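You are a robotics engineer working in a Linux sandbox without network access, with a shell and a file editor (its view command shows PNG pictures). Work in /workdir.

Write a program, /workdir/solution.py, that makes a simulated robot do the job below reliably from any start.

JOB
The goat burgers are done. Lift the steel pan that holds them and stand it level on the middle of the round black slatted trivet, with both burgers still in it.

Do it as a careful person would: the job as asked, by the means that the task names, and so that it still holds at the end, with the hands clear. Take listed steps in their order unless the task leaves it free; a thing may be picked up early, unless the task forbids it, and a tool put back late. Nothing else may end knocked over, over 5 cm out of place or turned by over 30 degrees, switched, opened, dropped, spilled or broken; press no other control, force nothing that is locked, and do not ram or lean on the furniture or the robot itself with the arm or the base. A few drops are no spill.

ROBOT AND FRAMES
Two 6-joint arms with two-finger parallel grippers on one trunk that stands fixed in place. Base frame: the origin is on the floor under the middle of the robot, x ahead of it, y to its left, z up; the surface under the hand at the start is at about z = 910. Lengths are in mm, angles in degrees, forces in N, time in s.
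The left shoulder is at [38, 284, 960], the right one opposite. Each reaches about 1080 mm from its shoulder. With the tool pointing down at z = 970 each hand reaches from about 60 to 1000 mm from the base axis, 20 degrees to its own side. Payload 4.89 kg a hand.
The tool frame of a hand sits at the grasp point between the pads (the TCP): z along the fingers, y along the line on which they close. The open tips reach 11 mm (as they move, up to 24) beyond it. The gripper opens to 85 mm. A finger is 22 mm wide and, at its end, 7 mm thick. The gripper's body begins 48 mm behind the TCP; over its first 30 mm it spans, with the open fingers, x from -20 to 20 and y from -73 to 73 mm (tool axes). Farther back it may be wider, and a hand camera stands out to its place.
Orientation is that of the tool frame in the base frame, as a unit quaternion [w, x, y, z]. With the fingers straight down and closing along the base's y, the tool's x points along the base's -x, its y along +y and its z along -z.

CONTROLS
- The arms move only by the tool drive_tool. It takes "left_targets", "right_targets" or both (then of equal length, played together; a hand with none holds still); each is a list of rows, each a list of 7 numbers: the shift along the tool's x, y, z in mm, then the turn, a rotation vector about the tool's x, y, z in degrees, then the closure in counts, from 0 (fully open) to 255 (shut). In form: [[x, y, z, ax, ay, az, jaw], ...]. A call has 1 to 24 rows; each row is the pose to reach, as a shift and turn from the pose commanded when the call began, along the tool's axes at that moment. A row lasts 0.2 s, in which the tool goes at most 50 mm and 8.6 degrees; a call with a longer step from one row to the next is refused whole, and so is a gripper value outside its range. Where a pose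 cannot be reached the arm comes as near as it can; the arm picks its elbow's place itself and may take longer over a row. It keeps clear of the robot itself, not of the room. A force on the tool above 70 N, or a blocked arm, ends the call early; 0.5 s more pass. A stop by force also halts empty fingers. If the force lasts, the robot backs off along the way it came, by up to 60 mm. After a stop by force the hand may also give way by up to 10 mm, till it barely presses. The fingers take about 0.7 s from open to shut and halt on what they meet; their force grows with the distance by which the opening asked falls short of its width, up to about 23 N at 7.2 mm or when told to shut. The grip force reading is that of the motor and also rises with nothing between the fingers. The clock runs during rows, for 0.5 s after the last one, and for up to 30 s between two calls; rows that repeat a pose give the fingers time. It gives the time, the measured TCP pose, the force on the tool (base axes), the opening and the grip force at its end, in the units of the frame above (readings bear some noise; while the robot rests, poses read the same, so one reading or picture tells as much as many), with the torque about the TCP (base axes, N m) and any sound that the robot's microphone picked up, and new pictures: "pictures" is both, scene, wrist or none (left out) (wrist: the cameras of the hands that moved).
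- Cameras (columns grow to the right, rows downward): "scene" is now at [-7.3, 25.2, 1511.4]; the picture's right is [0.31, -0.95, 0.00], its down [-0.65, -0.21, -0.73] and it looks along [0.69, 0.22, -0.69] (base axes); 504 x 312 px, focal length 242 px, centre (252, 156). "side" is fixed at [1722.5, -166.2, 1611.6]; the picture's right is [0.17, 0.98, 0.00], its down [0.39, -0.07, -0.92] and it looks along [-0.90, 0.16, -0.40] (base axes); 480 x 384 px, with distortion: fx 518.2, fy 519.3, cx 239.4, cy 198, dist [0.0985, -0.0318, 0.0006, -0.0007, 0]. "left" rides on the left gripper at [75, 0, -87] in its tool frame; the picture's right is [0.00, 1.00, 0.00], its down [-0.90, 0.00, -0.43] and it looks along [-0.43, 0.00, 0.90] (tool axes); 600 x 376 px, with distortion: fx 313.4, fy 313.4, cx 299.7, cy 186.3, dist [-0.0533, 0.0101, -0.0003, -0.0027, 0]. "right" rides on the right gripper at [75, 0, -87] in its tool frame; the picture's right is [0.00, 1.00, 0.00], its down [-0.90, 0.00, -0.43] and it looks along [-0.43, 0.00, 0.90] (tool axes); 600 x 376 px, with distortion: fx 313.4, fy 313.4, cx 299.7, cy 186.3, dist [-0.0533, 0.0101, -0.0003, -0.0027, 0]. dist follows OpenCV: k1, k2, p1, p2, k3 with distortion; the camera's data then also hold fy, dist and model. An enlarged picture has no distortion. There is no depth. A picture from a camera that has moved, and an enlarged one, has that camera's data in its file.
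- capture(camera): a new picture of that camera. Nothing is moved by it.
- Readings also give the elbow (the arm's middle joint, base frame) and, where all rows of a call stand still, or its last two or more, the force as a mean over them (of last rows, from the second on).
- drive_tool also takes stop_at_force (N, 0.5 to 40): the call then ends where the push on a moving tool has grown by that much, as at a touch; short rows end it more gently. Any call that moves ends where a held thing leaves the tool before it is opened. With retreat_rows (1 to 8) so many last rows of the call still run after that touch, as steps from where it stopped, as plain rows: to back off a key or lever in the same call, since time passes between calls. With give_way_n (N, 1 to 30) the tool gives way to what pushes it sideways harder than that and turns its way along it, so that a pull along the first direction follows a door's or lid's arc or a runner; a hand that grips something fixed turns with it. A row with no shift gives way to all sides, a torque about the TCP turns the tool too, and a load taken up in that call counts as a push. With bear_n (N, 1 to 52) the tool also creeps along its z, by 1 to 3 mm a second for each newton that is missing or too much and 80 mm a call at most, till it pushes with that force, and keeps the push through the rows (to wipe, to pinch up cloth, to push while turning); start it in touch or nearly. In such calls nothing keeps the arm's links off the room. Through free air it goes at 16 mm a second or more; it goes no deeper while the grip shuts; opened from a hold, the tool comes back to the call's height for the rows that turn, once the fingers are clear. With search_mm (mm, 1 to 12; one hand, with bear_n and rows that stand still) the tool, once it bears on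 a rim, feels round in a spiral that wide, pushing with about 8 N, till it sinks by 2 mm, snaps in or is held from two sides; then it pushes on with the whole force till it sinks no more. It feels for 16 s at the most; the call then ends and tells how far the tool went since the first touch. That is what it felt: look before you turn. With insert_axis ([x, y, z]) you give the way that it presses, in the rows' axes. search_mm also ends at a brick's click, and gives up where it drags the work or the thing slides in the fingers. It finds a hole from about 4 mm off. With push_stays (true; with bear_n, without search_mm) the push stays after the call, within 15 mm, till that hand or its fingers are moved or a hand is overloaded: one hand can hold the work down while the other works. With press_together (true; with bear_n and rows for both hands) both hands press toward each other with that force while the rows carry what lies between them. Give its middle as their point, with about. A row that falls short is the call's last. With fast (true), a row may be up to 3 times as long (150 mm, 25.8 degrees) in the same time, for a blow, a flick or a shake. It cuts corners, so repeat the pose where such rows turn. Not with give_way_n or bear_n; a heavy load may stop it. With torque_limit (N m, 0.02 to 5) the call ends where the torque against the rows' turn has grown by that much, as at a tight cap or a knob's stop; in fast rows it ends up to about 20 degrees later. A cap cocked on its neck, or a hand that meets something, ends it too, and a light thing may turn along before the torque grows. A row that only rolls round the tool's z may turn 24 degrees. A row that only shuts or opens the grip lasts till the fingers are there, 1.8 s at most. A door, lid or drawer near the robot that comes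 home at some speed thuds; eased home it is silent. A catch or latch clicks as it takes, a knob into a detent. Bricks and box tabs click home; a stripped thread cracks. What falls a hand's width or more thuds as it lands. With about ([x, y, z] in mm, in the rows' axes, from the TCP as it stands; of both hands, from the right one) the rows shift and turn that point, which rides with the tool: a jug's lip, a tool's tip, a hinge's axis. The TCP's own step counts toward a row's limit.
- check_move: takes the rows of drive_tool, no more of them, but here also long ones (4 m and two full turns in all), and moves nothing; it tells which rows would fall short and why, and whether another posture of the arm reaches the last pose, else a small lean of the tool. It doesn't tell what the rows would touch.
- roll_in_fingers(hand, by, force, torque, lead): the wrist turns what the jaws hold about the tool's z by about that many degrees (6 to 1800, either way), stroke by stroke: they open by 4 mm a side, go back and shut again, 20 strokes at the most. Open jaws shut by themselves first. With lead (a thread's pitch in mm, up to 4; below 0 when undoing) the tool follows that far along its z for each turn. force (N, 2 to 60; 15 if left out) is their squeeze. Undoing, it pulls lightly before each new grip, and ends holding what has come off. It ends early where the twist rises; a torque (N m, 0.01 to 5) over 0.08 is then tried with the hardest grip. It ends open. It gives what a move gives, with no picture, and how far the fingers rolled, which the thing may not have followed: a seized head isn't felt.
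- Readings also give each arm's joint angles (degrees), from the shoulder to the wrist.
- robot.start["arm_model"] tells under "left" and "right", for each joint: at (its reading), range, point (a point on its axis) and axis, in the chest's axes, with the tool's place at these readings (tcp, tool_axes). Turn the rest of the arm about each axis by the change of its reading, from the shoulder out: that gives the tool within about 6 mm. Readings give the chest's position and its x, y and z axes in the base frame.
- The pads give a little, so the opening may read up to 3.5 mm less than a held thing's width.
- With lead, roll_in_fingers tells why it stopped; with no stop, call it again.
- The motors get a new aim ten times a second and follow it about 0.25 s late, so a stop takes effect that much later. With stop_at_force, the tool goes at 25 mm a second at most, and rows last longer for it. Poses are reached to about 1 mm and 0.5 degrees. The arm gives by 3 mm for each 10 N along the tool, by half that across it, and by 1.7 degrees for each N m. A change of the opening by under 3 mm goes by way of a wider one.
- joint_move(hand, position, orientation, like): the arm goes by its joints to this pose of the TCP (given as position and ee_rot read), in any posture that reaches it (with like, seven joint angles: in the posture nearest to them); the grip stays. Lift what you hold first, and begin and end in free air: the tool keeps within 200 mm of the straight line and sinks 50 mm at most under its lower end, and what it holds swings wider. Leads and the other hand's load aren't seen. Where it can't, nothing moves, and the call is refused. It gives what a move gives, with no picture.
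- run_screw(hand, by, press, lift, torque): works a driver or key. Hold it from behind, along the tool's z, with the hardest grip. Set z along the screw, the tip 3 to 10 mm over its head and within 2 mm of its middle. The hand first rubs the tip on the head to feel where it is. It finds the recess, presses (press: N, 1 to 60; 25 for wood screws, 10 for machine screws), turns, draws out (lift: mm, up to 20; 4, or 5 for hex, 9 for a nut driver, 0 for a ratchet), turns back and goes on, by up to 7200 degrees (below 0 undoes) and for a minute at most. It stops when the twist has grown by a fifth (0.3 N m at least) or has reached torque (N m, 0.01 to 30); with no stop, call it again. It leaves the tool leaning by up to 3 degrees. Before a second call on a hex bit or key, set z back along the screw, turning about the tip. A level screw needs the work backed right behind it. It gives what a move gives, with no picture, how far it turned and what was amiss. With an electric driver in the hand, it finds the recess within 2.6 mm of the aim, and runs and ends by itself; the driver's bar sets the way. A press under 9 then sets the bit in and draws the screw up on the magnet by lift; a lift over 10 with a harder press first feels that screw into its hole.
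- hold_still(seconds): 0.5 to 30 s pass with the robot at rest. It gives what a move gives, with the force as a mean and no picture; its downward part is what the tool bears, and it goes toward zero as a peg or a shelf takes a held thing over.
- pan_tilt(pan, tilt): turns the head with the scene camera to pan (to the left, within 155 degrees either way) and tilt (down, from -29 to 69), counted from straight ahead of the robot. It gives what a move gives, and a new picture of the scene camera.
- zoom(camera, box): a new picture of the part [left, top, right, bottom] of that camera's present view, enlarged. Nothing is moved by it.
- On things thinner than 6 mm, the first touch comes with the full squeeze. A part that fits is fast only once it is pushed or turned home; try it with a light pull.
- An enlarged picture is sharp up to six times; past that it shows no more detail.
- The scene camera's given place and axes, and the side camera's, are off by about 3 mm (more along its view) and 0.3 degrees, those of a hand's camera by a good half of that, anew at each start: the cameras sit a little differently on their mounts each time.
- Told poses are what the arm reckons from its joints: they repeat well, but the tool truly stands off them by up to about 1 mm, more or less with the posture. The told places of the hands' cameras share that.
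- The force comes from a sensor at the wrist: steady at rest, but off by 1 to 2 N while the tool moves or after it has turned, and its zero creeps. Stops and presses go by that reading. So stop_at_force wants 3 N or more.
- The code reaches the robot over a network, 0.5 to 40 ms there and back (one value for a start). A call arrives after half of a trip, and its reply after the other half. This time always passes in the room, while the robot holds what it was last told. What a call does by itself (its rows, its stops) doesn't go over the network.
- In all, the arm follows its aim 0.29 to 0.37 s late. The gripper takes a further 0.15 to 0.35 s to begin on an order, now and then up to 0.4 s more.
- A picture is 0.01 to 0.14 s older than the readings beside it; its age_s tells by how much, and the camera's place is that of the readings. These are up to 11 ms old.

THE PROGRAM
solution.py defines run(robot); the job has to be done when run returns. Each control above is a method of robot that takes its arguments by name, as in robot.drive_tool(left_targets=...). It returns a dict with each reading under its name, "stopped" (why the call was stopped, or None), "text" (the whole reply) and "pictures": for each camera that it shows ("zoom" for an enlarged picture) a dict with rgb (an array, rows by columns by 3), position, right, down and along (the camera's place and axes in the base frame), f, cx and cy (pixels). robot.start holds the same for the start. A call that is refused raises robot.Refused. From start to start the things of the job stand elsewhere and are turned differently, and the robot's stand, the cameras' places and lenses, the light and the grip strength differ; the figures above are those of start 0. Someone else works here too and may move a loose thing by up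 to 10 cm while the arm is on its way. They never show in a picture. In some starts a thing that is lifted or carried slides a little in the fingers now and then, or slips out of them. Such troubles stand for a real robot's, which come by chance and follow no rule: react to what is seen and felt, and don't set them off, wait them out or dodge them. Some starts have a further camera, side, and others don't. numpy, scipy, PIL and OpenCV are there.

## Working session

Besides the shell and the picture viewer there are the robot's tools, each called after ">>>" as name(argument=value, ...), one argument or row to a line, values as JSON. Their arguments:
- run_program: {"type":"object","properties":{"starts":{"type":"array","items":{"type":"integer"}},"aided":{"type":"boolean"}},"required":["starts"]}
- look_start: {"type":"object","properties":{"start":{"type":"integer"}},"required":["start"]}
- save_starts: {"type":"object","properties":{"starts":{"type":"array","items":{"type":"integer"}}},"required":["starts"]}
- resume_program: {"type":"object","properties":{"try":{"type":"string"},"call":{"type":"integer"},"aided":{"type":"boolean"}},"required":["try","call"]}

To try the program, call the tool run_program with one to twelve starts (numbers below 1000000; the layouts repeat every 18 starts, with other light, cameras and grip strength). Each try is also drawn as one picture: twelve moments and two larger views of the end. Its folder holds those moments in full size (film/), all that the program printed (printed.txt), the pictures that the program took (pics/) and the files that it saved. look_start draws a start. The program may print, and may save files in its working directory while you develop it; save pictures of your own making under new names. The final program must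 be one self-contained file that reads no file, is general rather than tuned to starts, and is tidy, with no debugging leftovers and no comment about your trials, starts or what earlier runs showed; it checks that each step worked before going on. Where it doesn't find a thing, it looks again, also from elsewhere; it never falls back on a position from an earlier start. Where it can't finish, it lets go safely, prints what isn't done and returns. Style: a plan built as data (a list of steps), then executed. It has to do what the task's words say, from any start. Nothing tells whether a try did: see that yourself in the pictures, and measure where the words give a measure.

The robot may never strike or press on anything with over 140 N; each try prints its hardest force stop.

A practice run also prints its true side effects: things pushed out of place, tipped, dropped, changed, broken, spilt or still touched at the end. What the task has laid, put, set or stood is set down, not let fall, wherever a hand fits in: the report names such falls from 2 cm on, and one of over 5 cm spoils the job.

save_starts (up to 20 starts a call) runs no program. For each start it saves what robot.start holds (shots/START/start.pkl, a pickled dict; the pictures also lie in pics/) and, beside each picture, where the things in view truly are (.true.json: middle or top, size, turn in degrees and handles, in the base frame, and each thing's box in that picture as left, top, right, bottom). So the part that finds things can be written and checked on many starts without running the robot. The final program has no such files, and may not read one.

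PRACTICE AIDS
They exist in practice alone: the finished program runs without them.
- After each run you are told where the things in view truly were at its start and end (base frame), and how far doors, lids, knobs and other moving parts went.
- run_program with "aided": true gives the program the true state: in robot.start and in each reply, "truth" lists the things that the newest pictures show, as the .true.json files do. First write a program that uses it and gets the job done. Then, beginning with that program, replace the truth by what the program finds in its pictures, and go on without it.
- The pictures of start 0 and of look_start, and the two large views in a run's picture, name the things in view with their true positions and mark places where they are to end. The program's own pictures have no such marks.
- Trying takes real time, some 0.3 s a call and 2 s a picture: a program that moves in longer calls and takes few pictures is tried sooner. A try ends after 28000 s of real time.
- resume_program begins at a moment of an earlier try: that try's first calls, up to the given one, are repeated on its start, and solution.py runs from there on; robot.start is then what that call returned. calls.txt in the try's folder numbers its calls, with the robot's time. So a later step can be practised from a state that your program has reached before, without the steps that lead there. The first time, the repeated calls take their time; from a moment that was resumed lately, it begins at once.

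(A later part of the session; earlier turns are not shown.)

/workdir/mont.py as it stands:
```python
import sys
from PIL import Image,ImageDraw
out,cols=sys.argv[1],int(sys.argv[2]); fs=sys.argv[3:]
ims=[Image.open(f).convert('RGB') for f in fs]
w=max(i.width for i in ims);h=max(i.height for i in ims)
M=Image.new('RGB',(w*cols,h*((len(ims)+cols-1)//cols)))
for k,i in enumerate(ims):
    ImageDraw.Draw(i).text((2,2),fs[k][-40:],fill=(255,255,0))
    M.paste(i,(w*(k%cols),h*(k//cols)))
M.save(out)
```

View /workdir/m1.png

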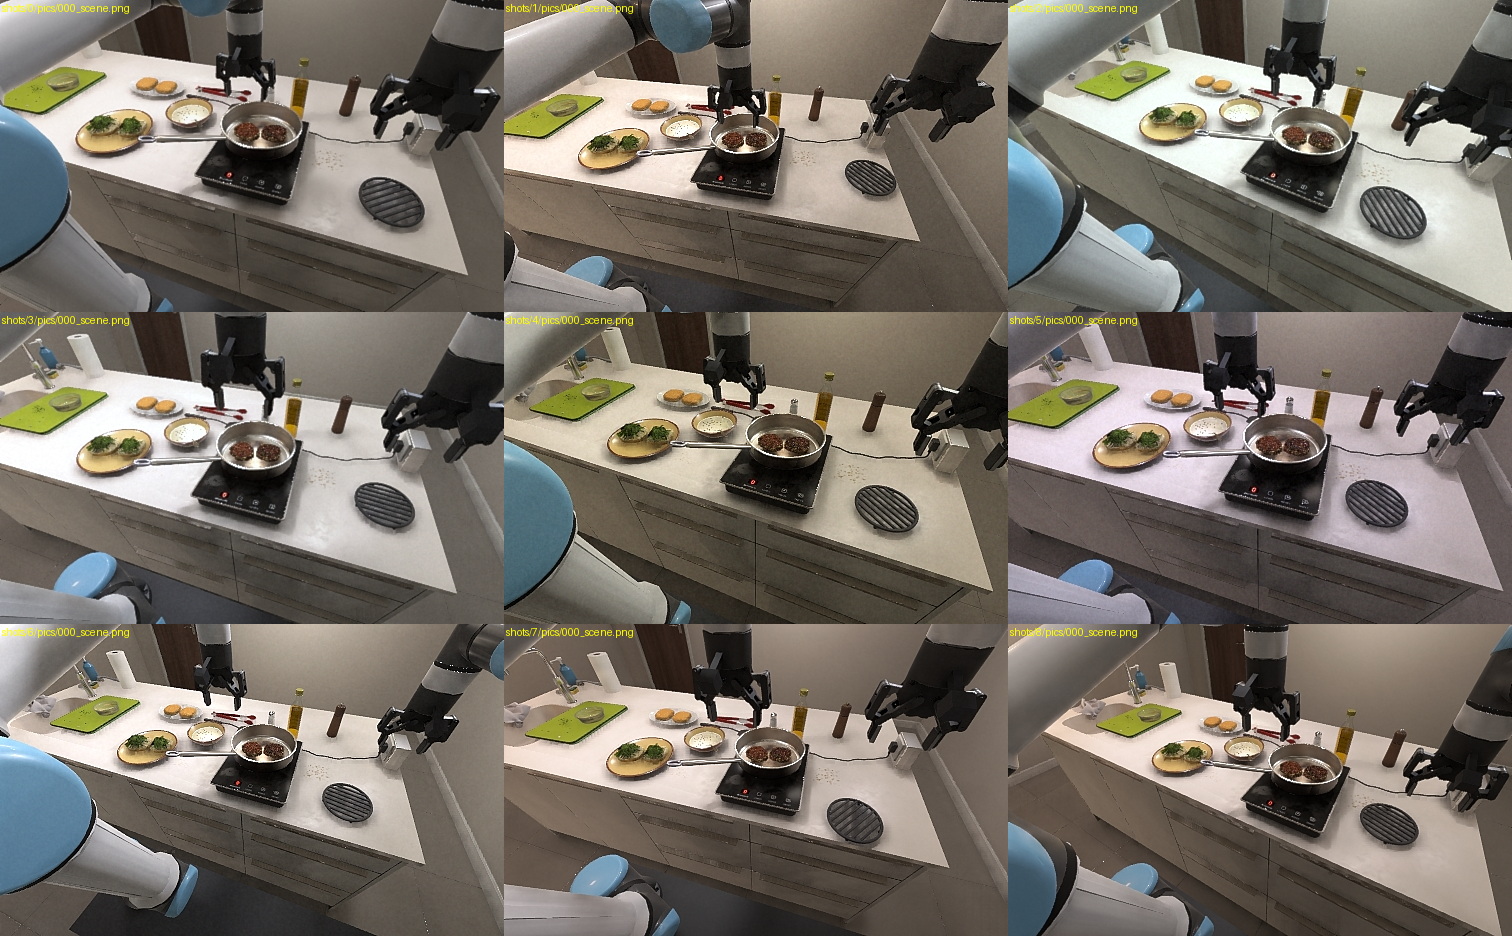

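View /workdir/m2.png

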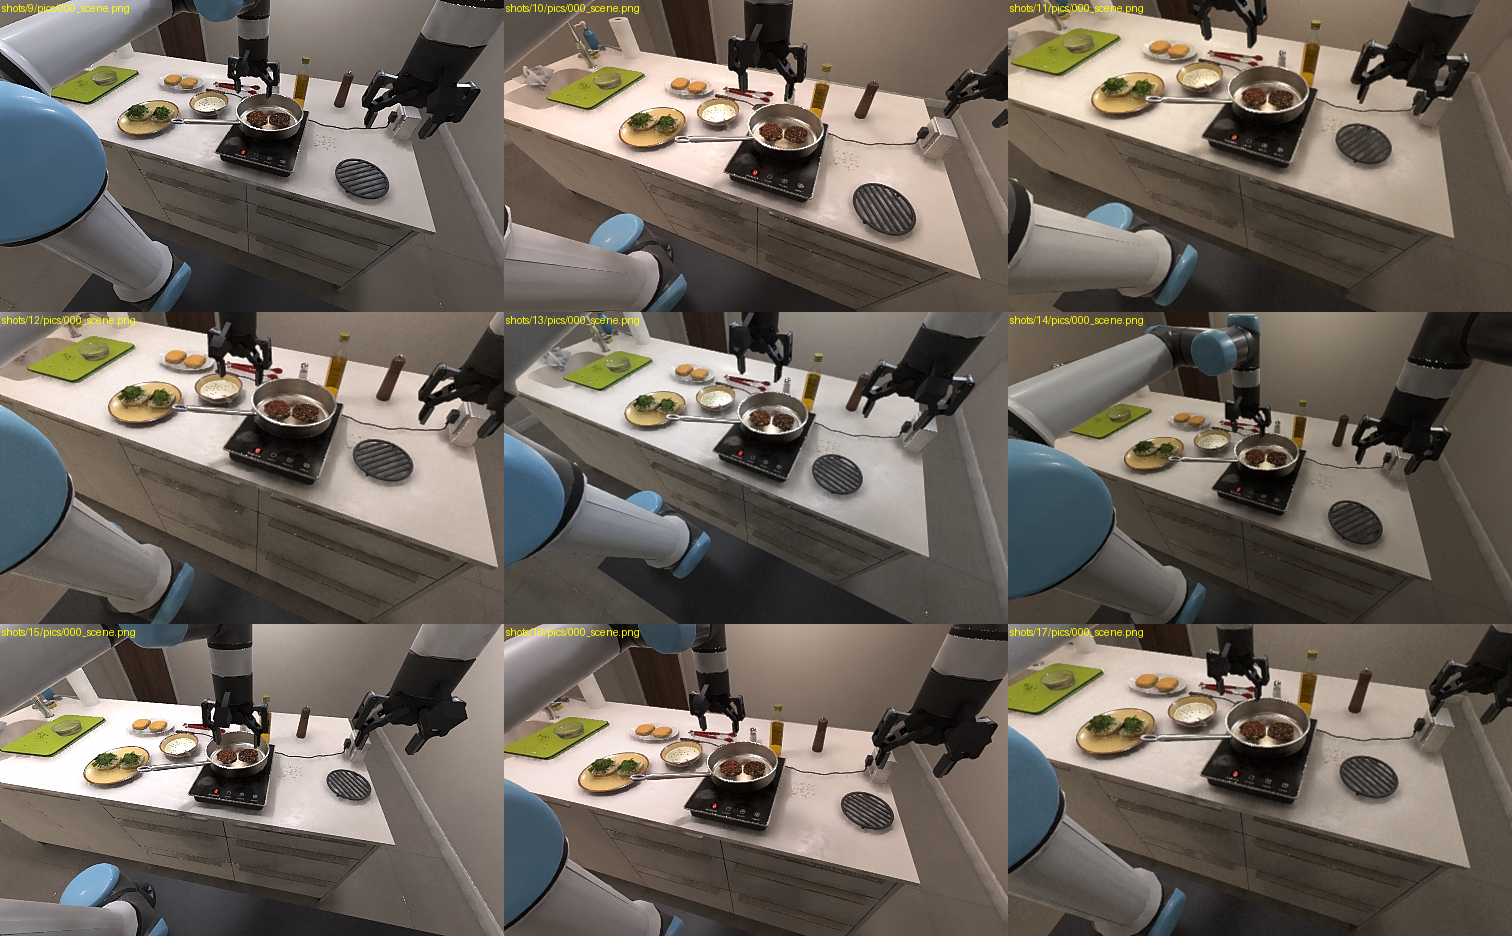

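```bash
cd /workdir; cat > lib0.py <<'E'
import numpy as np, cv2, pickle
from scipy.spatial.transform import Rotation as Rot, Slerp
def rot(q): return Rot.from_quat([q[1],q[2],q[3],q[0]]).as_matrix()
def quat(R):
    q=Rot.from_matrix(R).as_quat(); return [q[3],q[0],q[1],q[2]]
def unit(v):
    v=np.asarray(v,float); return v/np.linalg.norm(v)
def frame(z,x):
    z=unit(z); x=np.asarray(x,float); x=unit(x-z*(x@z)); return np.column_stack([x,np.cross(z,x),z])
UP=np.array([0,0,1.])
class Bot:
    def __init__(s,robot):
        s.r=robot; s.st=dict(robot.start); s.jaw={'left':0,'right':0}; s.n=0
        s.cmd={h:s.pose(h) for h in s.jaw}
    def pose(s,h): return np.array(s.st[h+'_position']),rot(s.st[h+'_ee_rot'])
    def upd(s,r,tag=''):
        s.st.update(r)
        print(tag,'t',r.get('time_s'),'stopped',r.get('stopped'))
        for h in('left','right'):
            if h+'_position' in r: print('   ',h,r[h+'_position'],r[h+'_ee_rot'],'F',r[h+'_ft_force'],'M',r[h+'_moment'],'gap',r[h+'_finger_gap'],r[h+'_finger_force'],r.get(h+'_joint angles'))
        for l in r['text'].split('\n'):
            if not l.startswith(('left_','right_','time','chest','head')): print('    |',l[:300])
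        return r
    def rows(s,h,p,R,n,jaw):
        p0,R0=s.cmd[h]; d=R0.T@(p-p0); a=Rot.from_matrix(R0.T@R).as_rotvec(degrees=True)
        return [[*map(float,d*k/n),*map(float,a*k/n),jaw] for k in range(1,n+1)]
    def go(s,goals,step=40,astep=7,tag='go',**kw):
        while True:
            n=1
            for h,(p,R) in goals.items():
                p0,R0=s.cmd[h]
                n=max(n,int(np.ceil(np.linalg.norm(p-p0)/step)),int(np.ceil(np.degrees(Rot.from_matrix(R0.T@R).magnitude())/astep)))
            a={h+'_targets':s.rows(h,p,R,n,s.jaw[h])[:24] for h,(p,R) in goals.items()}
            r=s.upd(s.r.drive_tool(**a,**kw),tag)
            for h in goals:
                p0,R0=s.cmd[h]; l=np.array(a[h+'_targets'][-1])
                s.cmd[h]=(p0+R0@l[:3],R0@Rot.from_rotvec(l[3:6],degrees=True).as_matrix())
                if r['stopped']: s.cmd[h]=s.pose(h)
                print('    err',h,(s.pose(h)[0]-s.cmd[h][0]).round(1),Rot.from_matrix(s.pose(h)[1]@s.cmd[h][1].T).as_rotvec(degrees=True).round(1))
            if n<=24 or r['stopped']: return r
    def grip(s,n=2,**j):
        s.jaw.update(j)
        return s.upd(s.r.drive_tool(**{h+'_targets':[[0,0,0,0,0,0,v]]*n for h,v in j.items()}),'grip')
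    def pic(s,c):
        return s.r.capture(camera=c)['pictures'][c]
E
cat > body.py <<'E'
def run(robot):
    b=Bot(robot)
    u=np.array([np.cos(np.radians(137)),np.sin(np.radians(137)),0]); v=np.cross(UP,u)
    c=np.array([543,280,971.])-u*122.5
    robot.zoom(camera='scene',box=[130,80,310,190])
    robot.zoom(camera='scene',box=[130,110,230,172])
    robot.zoom(camera='side',box=[230,145,400,285])
    robot.zoom(camera='scene',box=[340,170,440,235])
    b.go({'left':(c+u*150+UP*260,frame(-UP,u))},pictures='wrist')
    b.go({'left':(c+u*220+UP*220,frame(-UP,u))},pictures='wrist')
    b.go({'left':(c+u*220+UP*220,frame(-UP,v))},pictures='wrist')
    b.go({'left':(c+u*220+UP*160+v*110,frame(-UP-v*.9,v))},pictures='both')
    b.go({'left':(c+u*220+UP*160+v*160,frame(-UP-v*1.8,v))},pictures='both')
E
cat lib0.py body.py > solution.py
```

```text
(no output)
```

>>> run_program(
  starts=[0],
  aided=true,
)

```text
start 0: the program ran to its end; ended at 10 s after 9 calls; force stops 0; side effects: none; picture: runs/002_start0/film.png
truly, at the start (base frame, mm): saute pan middle [543.0, 280.0, 1045.0], turned 137.0 degrees; trivet top [533.0, -236.0, 928.0], turned 127.0 degrees; goat burger middle [629.0, 245.0, 991.0]; induction hob minus key middle [438.0, 187.0, 971.0], slid to -0.0 (shut 0.0, open 2.0); goat burger middle [651.0, 154.0, 991.0]; induction hob plus key middle [438.0, 137.0, 971.0], slid to -0.0 (shut 0.0, open 2.0); induction hob middle [596.0, 192.0, 940.0], turned 90.0 degrees; induction hob power key middle [438.0, 87.0, 971.0], slid to -0.0 (shut 0.0, open 2.0); lid middle [885.0, 112.0, 1157.0], turned 85.0 degrees; trivet middle [533.0, -236.0, 919.0], turned 127.0 degrees; dip spoon middle [676.0, 476.0, 949.0], turned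 -138.0 degrees; oil bottle middle [885.0, 112.0, 1036.0], turned 85.0 degrees
truly, at the end (base frame, mm): saute pan middle [543.0, 280.0, 1045.0], turned 137.0 degrees; trivet top [533.0, -236.0, 928.0], turned 127.0 degrees; induction hob minus key middle [438.0, 187.0, 971.0], slid to -0.0 (shut 0.0, open 2.0); induction hob plus key middle [438.0, 137.0, 971.0], slid to -0.0 (shut 0.0, open 2.0); induction hob power key middle [438.0, 87.0, 971.0], slid to -0.0 (shut 0.0, open 2.0); induction hob middle [596.0, 192.0, 940.0], turned 90.0 degrees; goat burger middle [629.0, 245.0, 991.0]; goat burger middle [651.0, 154.0, 991.0]; trivet middle [533.0, -236.0, 919.0], turned 127.0 degrees
truly, parts that move: induction hob minus key slides from 0 (shut) to 2 (open) mm: -0 at the start, -0 to -0 on the way, -0 at the end; induction hob plus key slides from 0 (shut) to 2 (open) mm: -0 at the start, -0 to -0 on the way, -0 at the end; induction hob power key slides from 0 (shut) to 2 (open) mm: -0 at the start, -0 to -0 on the way, -0 at the end
go t 2.2 stopped None
    left [523.1, 298.7, 1231.0] [0.0, 0.365, 0.931, -0.002] F [-1.0, -2.7, 0.5] M [0.4, -0.18, -0.01] gap 85.2 0.0 [-1.7, -3.0, 0.0, 79.9, 76.9, 89.8, -44.5]
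    right [367.1, -126.0, 1264.0] [0.0, 0.0, 1.0, 0.0] F [0.2, -0.7, 0.2] M [0.08, 0.02, 0.01] gap 85.2 0.0 [25.4, -9.2, 0.0, 80.4, 71.2, 90.0, 25.4]
    | left joints allow a turn about the tool's z of: [130.0, -220.0]
    err left [ 0.2 -0.1  0. ] [-0.2  0.1  0.2]
go t 3.5 stopped None
    left [471.6, 346.4, 1191.1] [0.001, 0.365, 0.931, -0.002] F [-1.1, -2.1, 0.6] M [0.3, -0.19, 0.01] gap 85.2 0.1 [-8.7, -12.4, 0.0, 93.9, 81.4, 89.7, -51.5]
    right [367.1, -125.9, 1264.0] [0.0, 0.0, 1.0, 0.0] F [-0.1, -0.3, -0.2] M [0.05, -0.03, 0.03] gap 85.2 0.0 [25.4, -9.2, 0.0, 80.4, 71.2, 90.0, 25.4]
    | left joints allow a turn about the tool's z of: [120.0, -220.0]
    err left [-0.1 -0.1  0.1] [-0.3 -0.   0.2]
go t 6.8 stopped None
    left [471.6, 346.5, 1191.2] [0.001, -0.399, 0.917, -0.001] F [1.5, 2.9, -0.2] M [-0.38, 0.25, -0.01] gap 85.2 0.1 [-8.6, -12.5, 0.0, 94.0, 81.6, 90.0, 38.4]
    right [367.1, -126.0, 1264.0] [0.0, 0.0, 1.0, 0.0] F [-0.2, -0.5, 0.1] M [0.06, -0.04, 0.0] gap 85.2 0.1 [25.4, -9.2, 0.0, 80.4, 71.2, 90.0, 25.4]
    | left joints allow a turn about the tool's z of: [210.0, -130.0]
    err left [-0.1  0.   0.2] [-0.1 -0.2  0. ]
go t 8.6 stopped None
    left [396.9, 266.2, 1131.5] [0.328, -0.375, 0.855, 0.143] F [0.7, 3.8, 1.3] M [-0.47, 0.16, -0.17] gap 85.2 0.1 [28.0, -21.5, 0.0, 121.3, 112.8, 130.3, 70.5]
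    right [367.1, -126.0, 1263.9] [0.0, 0.0, 1.0, 0.0] F [-0.4, -0.5, -0.4] M [0.07, -0.07, 0.0] gap 85.2 0.0 [25.4, -9.2, 0.0, 80.4, 71.2, 90.0, 25.4]
    | left joints allow a turn about the tool's z of: [240.0, -100.0]
    err left [0.2 0.2 0.5] [-0.1 -0.   0.3]
go t 9.9 stopped None
    left [362.2, 229.7, 1130.6] [0.465, -0.341, 0.791, 0.202] F [-0.1, 3.6, 1.6] M [-0.4, 0.13, -0.28] gap 85.2 0.2 [44.7, -16.5, 0.0, 123.5, 104.2, 151.0, 93.1]
    right [367.1, -126.0, 1263.9] [0.0, 0.0, 1.0, 0.0] F [0.0, -0.8, -0.4] M [0.12, -0.01, 0.01] gap 85.2 0.0 [25.4, -9.2, 0.0, 80.4, 71.2, 90.0, 25.4]
    | left joints allow a turn about the tool's z of: [0.0, -80.0]
    err left [-0.4  0.2 -0.4] [ 0.1  0.1 -0.3]
```

```bash
cd /workdir; ls runs/002_start0 runs/002_start0/pics; cat runs/002_start0/calls.txt | cut -c1-200; cat runs/002_start0/pics/*zoom*.json;  python mont.py m1.png 3 $(ls runs/002_start0/pics/*.png | grep -v 000_)
```

```text
runs/002_start0:
calls.txt
film
film.png
pics
printed.txt
solution.py

runs/002_start0/pics:
000_left.json
000_left.png
000_right.json
000_right.png
000_scene.json
000_scene.png
000_side.json
000_side.png
001_zoom.json
001_zoom.png
002_zoom.json
002_zoom.png
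003_zoom.json
003_zoom.png
004_zoom.json
004_zoom.png
005_left.json
005_left.png
006_left.json
006_left.png
007_left.json
007_left.png
009_left.json
009_left.png
009_scene.json
009_scene.png
010_left.json
010_left.png
010_scene.json
010_scene.png
1 0.0 s zoom
2 0.1 s zoom
3 0.1 s zoom
4 0.1 s zoom
5 2.2 s drive_tool
6 3.5 s drive_tool
7 6.8 s drive_tool
8 8.6 s drive_tool
9 9.9 s drive_tool
{"position": [-7.3, 25.2, 1511.4], "right": [0.3056, -0.9522, 0.0], "down": [-0.6533, -0.2097, -0.7275], "along": [0.6927, 0.2223, -0.6861], "f": 677.4, "cx": 341.6, "cy": 214.8, "age_s": 0.029}{"position": [-7.4, 25.2, 1511.4], "right": [0.3056, -0.9522, 0.0], "down": [-0.6533, -0.2097, -0.7275], "along": [0.6927, 0.2223, -0.6861], "f": 1217.5, "cx": 614.3, "cy": 231.5, "age_s": 0.026}{"position": [1722.5, -166.2, 1611.6], "right": [0.1738, 0.9848, 0.0], "down": [0.3912, -0.069, -0.9177], "along": [-0.9038, 0.1595, -0.3972], "f": 1428.0, "cx": 33.5, "cy": 145.4, "age_s": 0.119}{"position": [-7.3, 25.2, 1511.4], "right": [0.3056, -0.9522, 0.0], "down": [-0.6533, -0.2097, -0.7275], "along": [0.6927, 0.2223, -0.6861], "f": 1161.3, "cx": -410.4, "cy": -67.2, "age_s": 0.032}
```

View /workdir/m1.png

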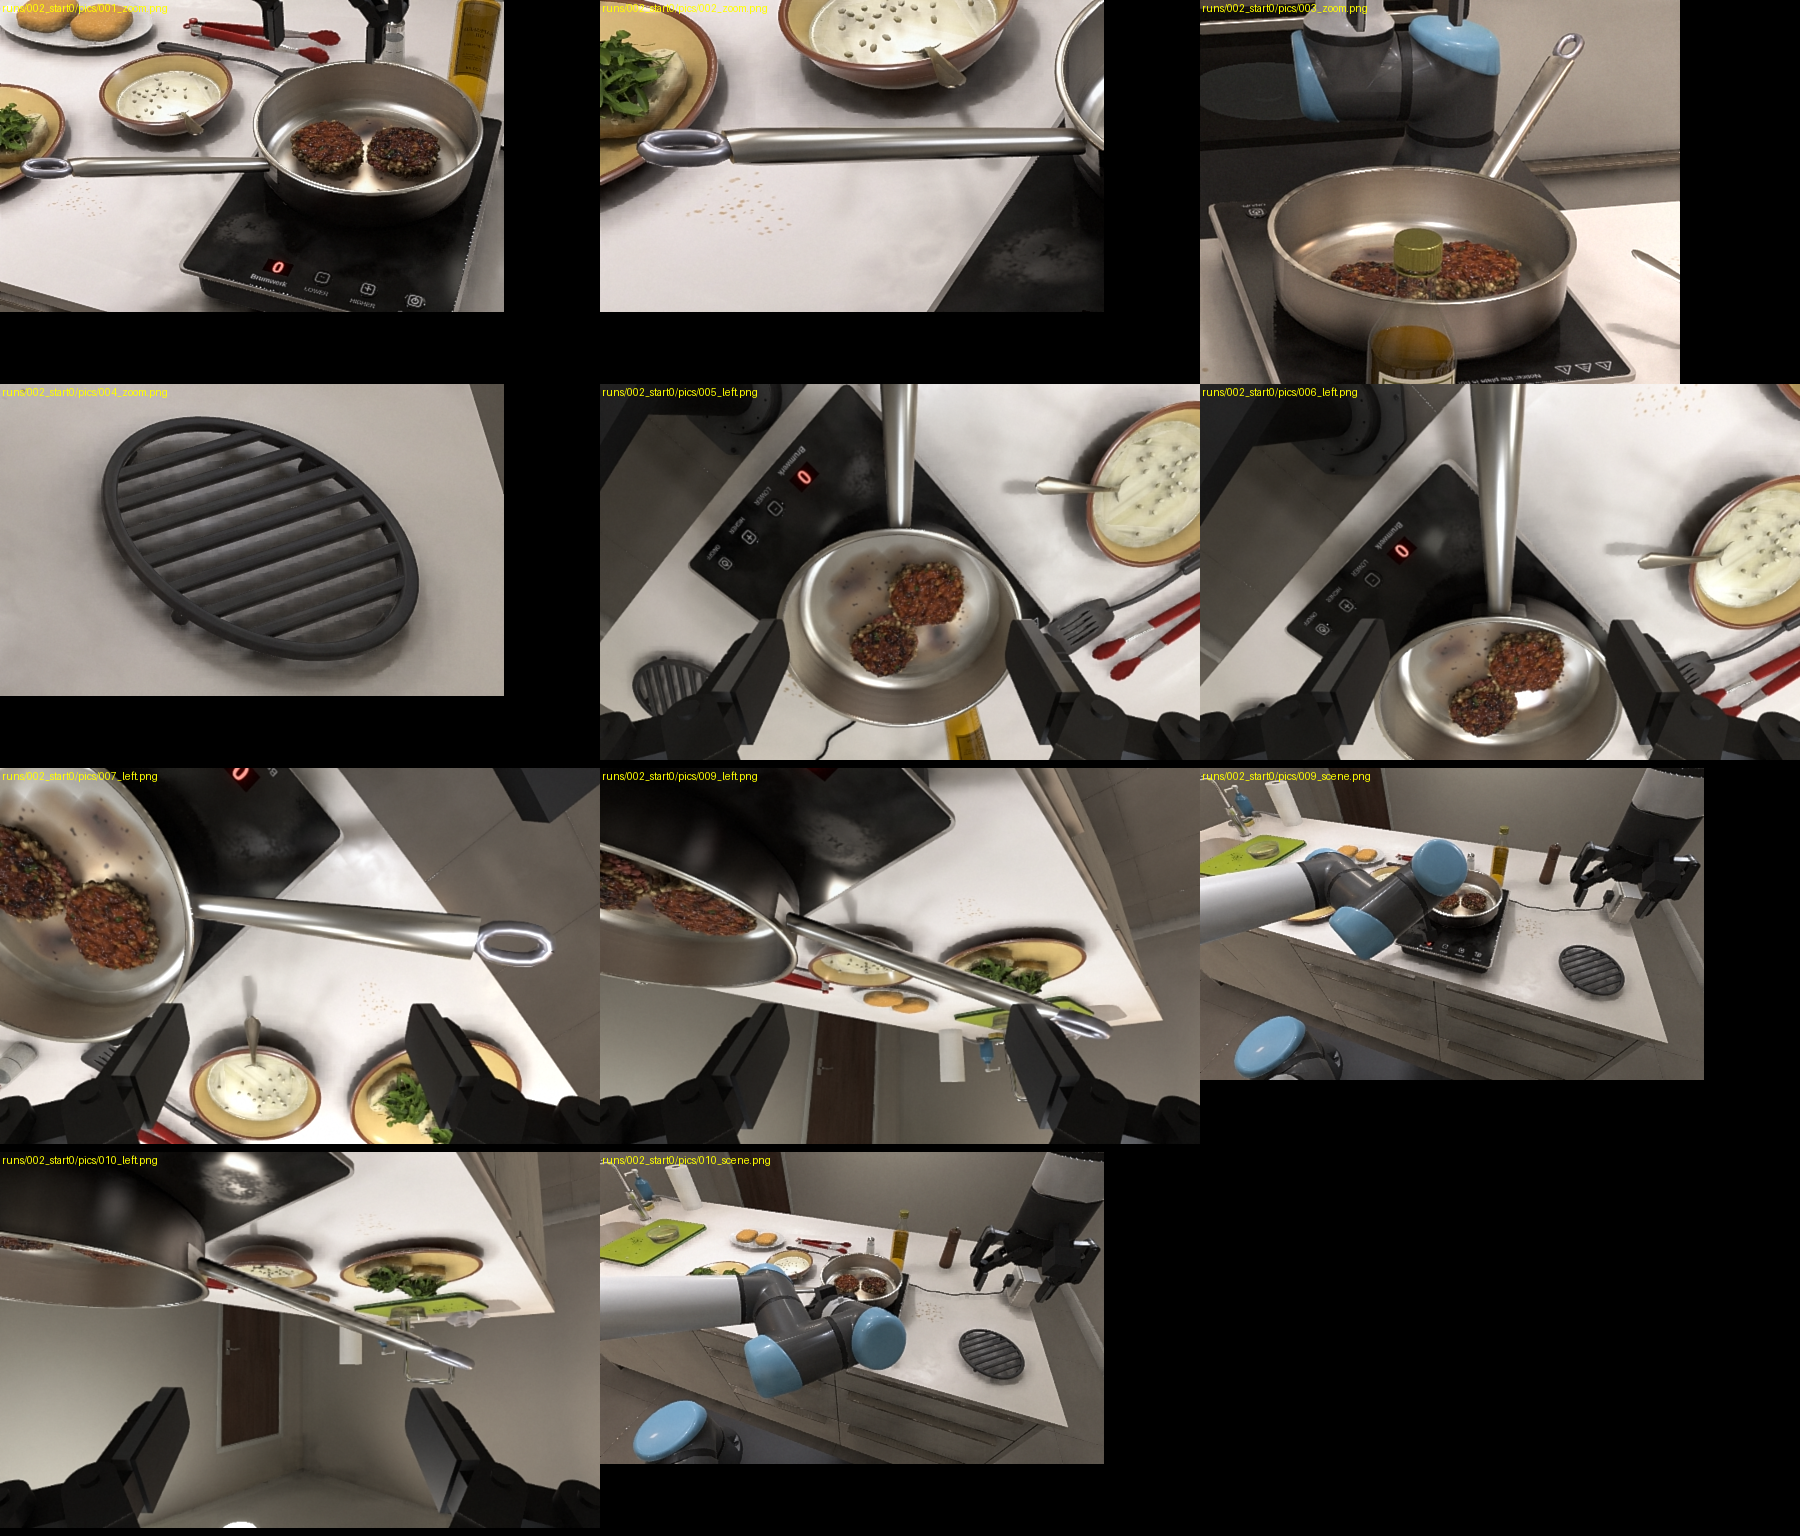

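```bash
cd /workdir; cat > dev.py <<'E'
import numpy as np, cv2, json
from lib0 import *
def load(f):
    f=f.replace('.png','')
    p=json.load(open(f+'.json'))
    for k in('position','right','down','along','dist'):
        if k in p: p[k]=np.array(p[k],float)
    p['rgb']=cv2.imread(f+'.png')[...,::-1].copy(); return p
def project(p,P):
    d=np.asarray(P,float)-p['position']; z=d@p['along']; x=d@p['right']/z; y=d@p['down']/z
    if p.get('dist') is not None:
        k1,k2,p1,p2,k3=p['dist']; r=x*x+y*y; g=1+k1*r+k2*r*r+k3*r**3
        x,y=x*g+2*p1*x*y+p2*(r+2*x*x),y*g+p1*(r+2*y*y)+2*p2*x*y
    return np.stack([p['cx']+p['f']*x,p['cy']+p.get('fy',p['f'])*y],-1)
def ray(p,uv):
    K=np.array([[p['f'],0,p['cx']],[0,p.get('fy',p['f']),p['cy']],[0,0,1]])
    n=cv2.undistortPoints(np.array(uv,float).reshape(-1,1,2),K,p.get('dist',np.zeros(5))).reshape(-1,2)
    return p['along']+n[:,:1]*p['right']+n[:,1:]*p['down']
def hit(p,uv,o,n):
    d=ray(p,uv); return p['position']+d*(((o-p['position'])@n)/(d@n))[:,None]
def warp(p,P):
    m=project(p,P).astype(np.float32); return cv2.remap(p['rgb'],m[...,0],m[...,1],cv2.INTER_CUBIC)
E
cat > t.py <<'E'
from dev import *
u=np.array([np.cos(np.radians(137)),np.sin(np.radians(137)),0]); v=np.cross(UP,u)
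c=np.array([543,280,971.])-u*122.5
print(c)
p=load('runs/002_start0/pics/010_left')
S,Z=np.meshgrid(np.arange(80,400,.25),np.arange(170,-10,-.25))
a=warp(p,c+S[...,None]*u+Z[...,None]*UP)
for s in range(80,400,20): cv2.line(a,((s-80)*4,0),((s-80)*4,720),(0,255,0),1); cv2.putText(a,str(s),((s-80)*4,12),0,.4,(255,0,0))
for z in range(0,170,20): cv2.line(a,(0,(170-z)*4),(1280,(170-z)*4),(0,255,0),1); cv2.putText(a,str(z),(0,(170-z)*4),0,.4,(255,0,0))
p=load('runs/002_start0/pics/007_left')
S,V=np.meshgrid(np.arange(80,400,.25),np.arange(40,-40,-.25))
b=warp(p,c+S[...,None]*u+V[...,None]*v+(99+(S[...,None]-253)*np.tan(np.radians(20)))*UP)
for z in range(-40,40,10): cv2.line(b,(0,(40-z)*4),(1280,(40-z)*4),(0,255,0),1)
cv2.imwrite('m1.png',np.vstack([a,b])[...,::-1])
E
python t.py
```

```text
[632.59082845 196.45520089 971.        ]
```

View /workdir/m1.png

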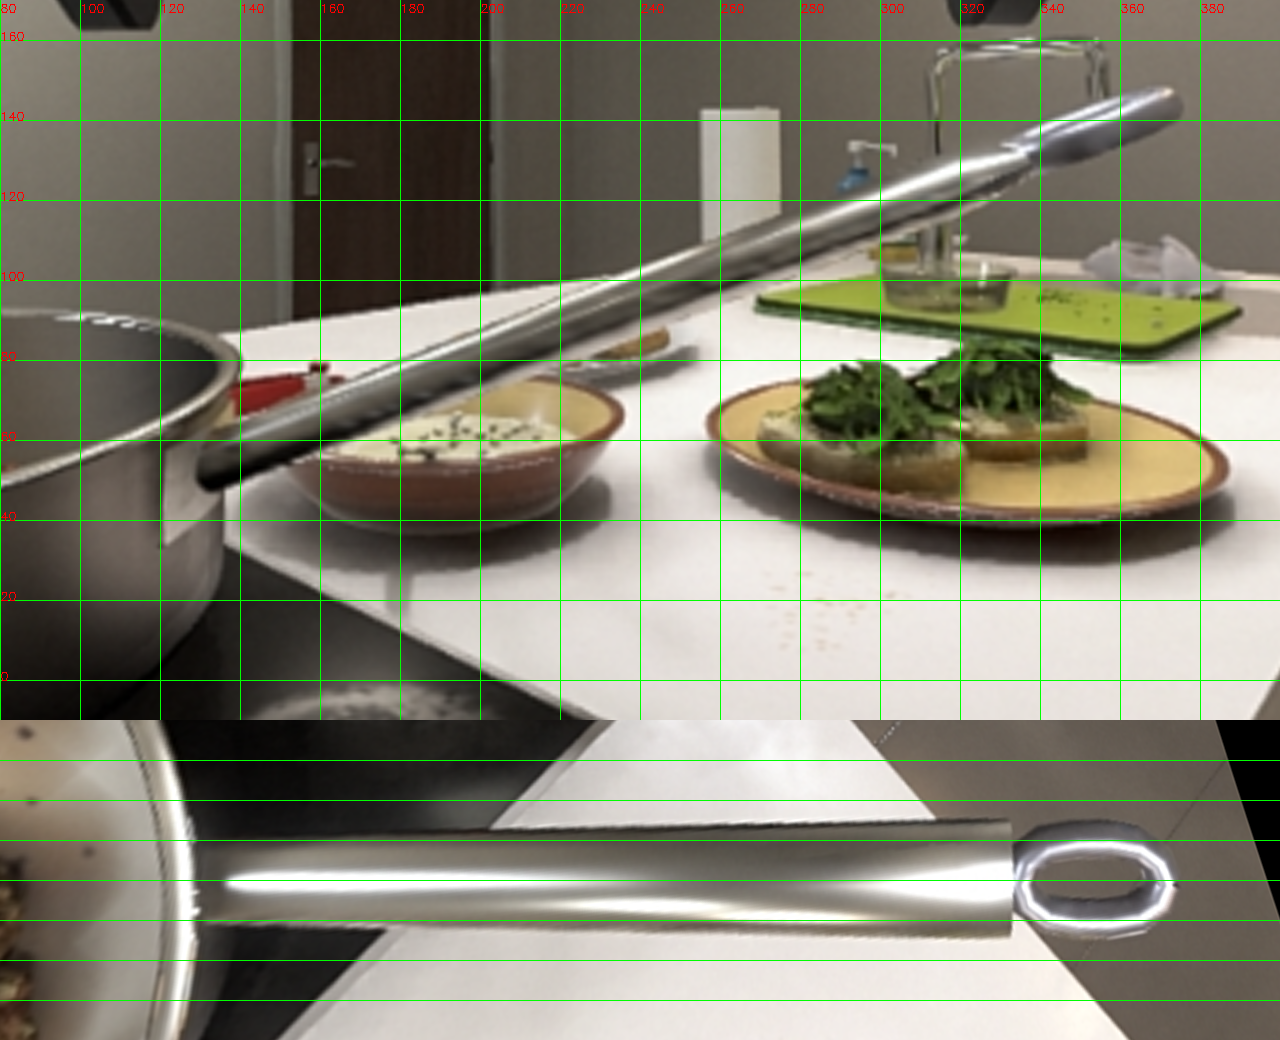

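```bash
cd /workdir; cat >> lib0.py <<'E'
def truth(r,names=('saute pan',)):
    T=r.get('truth')
    if T is None: return
    if isinstance(T,dict): T=T.get('things',T)
    for t in T:
        if t['name'] in names: print('    TRUTH',{k:v for k,v in t.items() if k!='box'})
E
cat > body.py <<'E'
def run(robot):
    b=Bot(robot)
    truth(robot.start)
    u=np.array([np.cos(np.radians(137)),np.sin(np.radians(137)),0]); v=np.cross(UP,u)
    c=np.array([543,280,971.])-u*122.5
    H=lambda s: c+u*s+UP*(54+(s-130)*np.tan(np.radians(20)))
    R=frame(-UP,u); g=H(165)
    b.go({'left':(g+UP*120,R)})
    b.go({'left':(g-UP*2,R)},step=20,pictures='wrist')
    b.grip(left=255)
    b.upd(robot.hold_still(seconds=.5),'hold')
    for dz in (5,12,25,45):
        r=b.go({'left':(g+UP*dz,R)},step=3,pictures='both'); truth(r)
        b.upd(robot.hold_still(seconds=1),'hold')
    truth(robot.zoom(camera='side',box=[230,125,400,265]))
    b.upd(robot.hold_still(seconds=5),'hold')
    truth(robot.zoom(camera='side',box=[230,125,400,265]))
    b.go({'left':(g-UP*2,R)},step=3)
    b.grip(left=0)
    b.go({'left':(g+UP*120,R)})
E
cat lib0.py body.py > solution.py
```

```text
(no output)
```

>>> run_program(
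  starts=[0],
  aided=true,
)

```text
start 0: the program ran to its end; ended at 33 s after 18 calls; force stops 0; side effects: none; picture: runs/003_start0/film.png
truly, at the start (base frame, mm): saute pan middle [543.0, 280.0, 1045.0], turned 137.0 degrees; trivet top [533.0, -236.0, 928.0], turned 127.0 degrees; goat burger middle [629.0, 245.0, 991.0]; induction hob minus key middle [438.0, 187.0, 971.0], slid to -0.0 (shut 0.0, open 2.0); goat burger middle [651.0, 154.0, 991.0]; induction hob plus key middle [438.0, 137.0, 971.0], slid to -0.0 (shut 0.0, open 2.0); induction hob middle [596.0, 192.0, 940.0], turned 90.0 degrees; induction hob power key middle [438.0, 87.0, 971.0], slid to -0.0 (shut 0.0, open 2.0); lid middle [885.0, 112.0, 1157.0], turned 85.0 degrees; trivet middle [533.0, -236.0, 919.0], turned 127.0 degrees; dip spoon middle [676.0, 476.0, 949.0], turned -138.0 degrees; oil bottle middle [885.0, 112.0, 1036.0], turned 85.0 degrees
truly, at the end (base frame, mm): saute pan middle [542.0, 280.0, 1045.0], turned 137.0 degrees; trivet top [533.0, -236.0, 928.0], turned 127.0 degrees; goat burger middle [628.0, 245.0, 991.0]; induction hob minus key middle [438.0, 187.0, 971.0], slid to -0.0 (shut 0.0, open 2.0); induction hob middle [596.0, 192.0, 940.0], turned 90.0 degrees; induction hob plus key middle [438.0, 137.0, 971.0], slid to -0.0 (shut 0.0, open 2.0); goat burger middle [650.0, 154.0, 991.0]; induction hob power key middle [438.0, 87.0, 971.0], slid to -0.0 (shut 0.0, open 2.0); dip spoon middle [676.0, 476.0, 949.0], turned -138.0 degrees; dip bowl middle [735.0, 535.0, 935.0], turned 90.0 degrees; trivet middle [533.0, -236.0, 919.0], turned 127.0 degrees; lid middle [885.0, 112.0, 1157.0], turned 85.0 degrees; cutlery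 drawer middle [584.0, 500.0, 779.0], slid to 0.0 (shut 0.0, open 420.0); oil bottle middle [885.0, 112.0, 1036.0], turned 85.0 degrees; rocket leaves middle [574.0, 703.0, 951.0]
truly, parts that move: induction hob minus key slides from 0 (shut) to 2 (open) mm: -0 at the start, -0 to -0 on the way, -0 at the end; induction hob plus key slides from 0 (shut) to 2 (open) mm: -0 at the start, -0 to -0 on the way, -0 at the end; induction hob power key slides from 0 (shut) to 2 (open) mm: -0 at the start, -0 to -0 on the way, -0 at the end; cutlery drawer slides from 0 (shut) to 420 (open) mm: 0 at the start, 0 to 0 on the way, 0 at the end
084.0], 'size': [506.0, 261.0, 149.0], 'yaw': 137.0, 'tilt': 10, 'foot_top_z': [968.0, 1199.0], 'handles': [[452.0, 366.0, 1129.0]]}
hold t 19.9 stopped None
    left [512.0, 309.4, 1082.8] [0.0, 0.367, 0.93, -0.002] F [-0.3, -3.4, -8.2] M [0.29, -0.25, -0.02] gap 22.8 22.8 [-3.1, -5.7, 0.0, 104.2, 98.5, 89.8, -46.2]
    right [367.3, -126.0, 1263.9] [0.0, 0.0, 1.0, 0.0] F [-0.1, -0.7, -0.1] M [0.11, -0.04, 0.01] gap 85.2 0.1 [25.4, -9.2, 0.0, 80.4, 71.2, 90.0, 25.4]
    TRUTH {'name': 'saute pan', 'centre': [543.0, 281.0, 1084.0], 'size': [506.0, 261.0, 149.0], 'yaw': 137.0, 'tilt': 10, 'foot_top_z': [968.0, 1199.0], 'handles': [[452.0, 366.0, 1129.0]]}
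hold t 25.5 stopped None
    left [512.0, 309.4, 1082.9] [0.0, 0.367, 0.93, -0.002] F [-0.3, -3.2, -7.8] M [0.31, -0.2, -0.03] gap 22.8 22.9 [-3.1, -5.7, 0.0, 104.2, 98.5, 89.8, -46.2]
    right [367.3, -125.9, 1263.9] [0.0, 0.0, 1.0, 0.0] F [-0.2, -0.7, -0.1] M [0.1, -0.05, 0.01] gap 85.2 0.0 [25.4, -9.2, 0.0, 80.4, 71.2, 90.0, 25.4]
    TRUTH {'name': 'saute pan', 'centre': [543.0, 281.0, 1084.0], 'size': [506.0, 261.0, 149.0], 'yaw': 137.0, 'tilt': 10, 'foot_top_z': [968.0, 1199.0], 'handles': [[451.0, 366.0, 1130.0]]}
go t 29.4 stopped None
    left [511.6, 309.1, 1036.6] [0.002, 0.367, 0.93, -0.001] F [-4.7, -0.1, -3.1] M [0.17, -0.28, 0.11] gap 22.8 22.8 [-3.0, -4.4, 0.0, 110.1, 105.7, 89.9, -46.0]
    right [367.1, -125.9, 1264.0] [0.0, 0.0, 1.0, 0.0] F [-0.1, -0.4, -0.1] M [0.07, -0.03, 0.02] gap 85.2 0.0 [25.4, -9.2, 0.0, 80.4, 71.2, 90.0, 25.4]
    | left joints allow a turn about the tool's z of: [130.0, -220.0]
    err left [-0.3  0.1  0.9] [-0.2 -0.2 -0.1]
grip t 31.6 stopped None
    left [512.1, 309.0, 1035.8] [0.003, 0.367, 0.93, 0.0] F [-1.2, -2.5, 0.6] M [0.34, -0.2, -0.01] gap 85.2 0.2 [-3.0, -4.4, 0.0, 110.2, 106.0, 89.9, -46.0]
    right [367.1, -126.0, 1264.0] [0.0, 0.0, 1.0, 0.0] F [0.1, -0.6, -0.3] M [0.08, -0.01, 0.02] gap 85.2 0.0 [25.4, -9.2, 0.0, 80.4, 71.2, 90.0, 25.4]
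    | left joints allow a turn about the tool's z of: [130.0, -220.0]
go t 33.1 stopped None
    left [511.5, 308.9, 1158.1] [0.003, 0.367, 0.93, 0.0] F [-1.5, -2.6, 0.6] M [0.37, -0.24, 0.01] gap 85.2 0.1 [-3.0, -6.4, 0.0, 93.9, 87.8, 89.9, -46.0]
    right [367.1, -126.0, 1263.9] [0.0, 0.0, 1.0, 0.0] F [-0.2, -0.6, -0.3] M [0.1, -0.06, 0.01] gap 85.2 0.2 [25.4, -9.2, 0.0, 80.4, 71.2, 90.0, 25.4]
    | left joints allow a turn about the tool's z of: [130.0, -220.0]
    err left [-0.4 -0.1  0.4] [-0.1 -0.3 -0.1]
```

```bash
cd /workdir; grep -v -e '   right' -e allow runs/003_start0/printed.txt | cut -c1-200;  ls runs/003_start0/pics/*.png; python mont.py m1.png 3 $(ls runs/003_start0/pics/*.png | tail -4|head -3)
```

```text
    TRUTH {'name': 'saute pan', 'centre': [543.0, 280.0, 1045.0], 'size': [506.0, 261.0, 149.0], 'yaw': 137.0, 'tilt': 0, 'foot_top_z': [971.0, 1120.0], 'handles': [[447.0, 369.0, 1070.0]]}
go t 2.1 stopped None
    left [512.3, 308.9, 1157.8] [0.0, 0.367, 0.93, -0.002] F [-1.3, -2.1, 0.7] M [0.3, -0.22, -0.01] gap 85.2 0.0 [-3.0, -6.2, 0.0, 93.6, 87.4, 89.8, -46.2]
    err left [ 0.4 -0.1  0.1] [-0.2  0.1 -0.1]
go t 4.2 stopped None
    left [512.3, 308.7, 1035.5] [0.0, 0.367, 0.93, -0.001] F [-1.2, -2.1, 0.2] M [0.29, -0.19, 0.01] gap 85.2 0.0 [-3.0, -4.2, 0.0, 109.9, 105.6, 89.9, -46.1]
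    err left [ 0.4 -0.3 -0.2] [-0.1  0.  -0.1]
grip t 6.5 stopped None
    left [512.0, 308.5, 1035.6] [0.0, 0.367, 0.93, -0.001] F [-2.8, -3.0, 1.4] M [0.23, 0.0, 0.0] gap 22.8 23.0 [-3.0, -4.3, 0.0, 110.0, 105.7, 89.9, -46.0]
hold t 7.5 stopped None
    left [512.0, 308.5, 1035.6] [0.001, 0.366, 0.93, -0.001] F [-2.9, -3.2, 0.7] M [0.41, -0.26, -0.06] gap 22.8 22.5 [-2.9, -4.3, 0.0, 110.0, 105.7, 89.9, -46.0]
go t 8.8 stopped None
    left [512.1, 309.1, 1039.7] [0.0, 0.367, 0.93, -0.002] F [0.4, -4.2, -8.2] M [0.32, -0.25, 0.0] gap 22.8 23.4 [-3.0, -4.4, 0.0, 109.5, 104.9, 89.8, -46.1]
    err left [ 0.2  0.1 -3. ] [-0.2  0.1 -0.1]
    TRUTH {'name': 'saute pan', 'centre': [543.0, 281.0, 1049.0], 'size': [506.0, 261.0, 149.0], 'yaw': 137.0, 'tilt': 1, 'foot_top_z': [971.0, 1127.0], 'handles': [[447.0, 369.0, 1075.0]]}
hold t 10.3 stopped None
    left [512.1, 309.0, 1040.2] [0.0, 0.367, 0.93, -0.002] F [-1.1, -3.0, -8.0] M [0.35, -0.27, 0.0] gap 22.8 23.1 [-3.0, -4.5, 0.0, 109.4, 104.9, 89.8, -46.1]
go t 11.6 stopped None
    left [512.2, 309.1, 1047.4] [0.0, 0.367, 0.93, -0.001] F [0.7, -4.1, -8.7] M [0.29, -0.23, 0.02] gap 22.8 22.6 [-3.0, -4.7, 0.0, 108.6, 103.8, 89.8, -46.1]
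    err left [ 0.3  0.1 -2.3] [-0.1  0.  -0.1]
    TRUTH {'name': 'saute pan', 'centre': [543.0, 280.0, 1055.0], 'size': [506.0, 261.0, 149.0], 'yaw': 137.0, 'tilt': 2, 'foot_top_z': [970.0, 1140.0], 'handles': [[448.0, 369.0, 1085.0]]}
hold t 13.1 stopped None
    left [512.1, 309.1, 1047.4] [0.0, 0.367, 0.93, -0.001] F [0.5, -3.7, -8.3] M [0.23, -0.26, 0.03] gap 22.8 23.4 [-3.0, -4.8, 0.0, 108.6, 103.9, 89.8, -46.1]
go t 14.8 stopped None
    left [512.7, 308.8, 1063.0] [0.001, 0.367, 0.93, -0.001] F [0.3, -3.8, -8.0] M [0.34, -0.16, -0.02] gap 22.8 22.3 [-3.0, -5.1, 0.0, 106.6, 101.4, 89.8, -46.1]
    err left [ 0.8 -0.2  0.3] [-0.1 -0.1 -0.1]
    TRUTH {'name': 'saute pan', 'centre': [544.0, 280.0, 1068.0], 'size': [506.0, 261.0, 149.0], 'yaw': 137.0, 'tilt': 5, 'foot_top_z': [969.0, 1166.0], 'handles': [[450.0, 367.0, 1105.0]]}
hold t 16.3 stopped None
    left [512.7, 308.9, 1063.0] [0.0, 0.367, 0.93, -0.002] F [0.2, -3.5, -8.6] M [0.3, -0.17, -0.03] gap 22.8 22.4 [-3.0, -5.1, 0.0, 106.6, 101.4, 89.8, -46.1]
go t 18.4 stopped None
    left [512.1, 309.3, 1082.8] [0.0, 0.367, 0.93, -0.002] F [-0.1, -3.7, -8.7] M [0.29, -0.26, -0.03] gap 22.8 23.0 [-3.1, -5.7, 0.0, 104.2, 98.5, 89.8, -46.2]
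    err left [0.2 0.3 0.1] [-0.2  0.1 -0.1]
    TRUTH {'name': 'saute pan', 'centre': [543.0, 281.0, 1084.0], 'size': [506.0, 261.0, 149.0], 'yaw': 137.0, 'tilt': 10, 'foot_top_z': [968.0, 1199.0], 'handles': [[452.0, 366.0, 1129.0]]}
hold t 19.9 stopped None
    left [512.0, 309.4, 1082.8] [0.0, 0.367, 0.93, -0.002] F [-0.3, -3.4, -8.2] M [0.29, -0.25, -0.02] gap 22.8 22.8 [-3.1, -5.7, 0.0, 104.2, 98.5, 89.8, -46.2]
    TRUTH {'name': 'saute pan', 'centre': [543.0, 281.0, 1084.0], 'size': [506.0, 261.0, 149.0], 'yaw': 137.0, 'tilt': 10, 'foot_top_z': [968.0, 1199.0], 'handles': [[452.0, 366.0, 1129.0]]}
hold t 25.5 stopped None
    left [512.0, 309.4, 1082.9] [0.0, 0.367, 0.93, -0.002] F [-0.3, -3.2, -7.8] M [0.31, -0.2, -0.03] gap 22.8 22.9 [-3.1, -5.7, 0.0, 104.2, 98.5, 89.8, -46.2]
    TRUTH {'name': 'saute pan', 'centre': [543.0, 281.0, 1084.0], 'size': [506.0, 261.0, 149.0], 'yaw': 137.0, 'tilt': 10, 'foot_top_z': [968.0, 1199.0], 'handles': [[451.0, 366.0, 1130.0]]}
go t 29.4 stopped None
    left [511.6, 309.1, 1036.6] [0.002, 0.367, 0.93, -0.001] F [-4.7, -0.1, -3.1] M [0.17, -0.28, 0.11] gap 22.8 22.8 [-3.0, -4.4, 0.0, 110.1, 105.7, 89.9, -46.0]
    err left [-0.3  0.1  0.9] [-0.2 -0.2 -0.1]
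grip t 31.6 stopped None
    left [512.1, 309.0, 1035.8] [0.003, 0.367, 0.93, 0.0] F [-1.2, -2.5, 0.6] M [0.34, -0.2, -0.01] gap 85.2 0.2 [-3.0, -4.4, 0.0, 110.2, 106.0, 89.9, -46.0]
go t 33.1 stopped None
    left [511.5, 308.9, 1158.1] [0.003, 0.367, 0.93, 0.0] F [-1.5, -2.6, 0.6] M [0.37, -0.24, 0.01] gap 85.2 0.1 [-3.0, -6.4, 0.0, 93.9, 87.8, 89.9, -46.0]
    err left [-0.4 -0.1  0.4] [-0.1 -0.3 -0.1]
runs/003_start0/pics/000_left.png
runs/003_start0/pics/000_right.png
runs/003_start0/pics/000_scene.png
runs/003_start0/pics/000_side.png
runs/003_start0/pics/002_left.png
runs/003_start0/pics/006_left.png
runs/003_start0/pics/006_scene.png
runs/003_start0/pics/008_left.png
runs/003_start0/pics/008_scene.png
runs/003_start0/pics/010_left.png
runs/003_start0/pics/010_scene.png
runs/003_start0/pics/012_left.png
runs/003_start0/pics/012_scene.png
runs/003_start0/pics/014_zoom.png
runs/003_start0/pics/017_zoom.png
```

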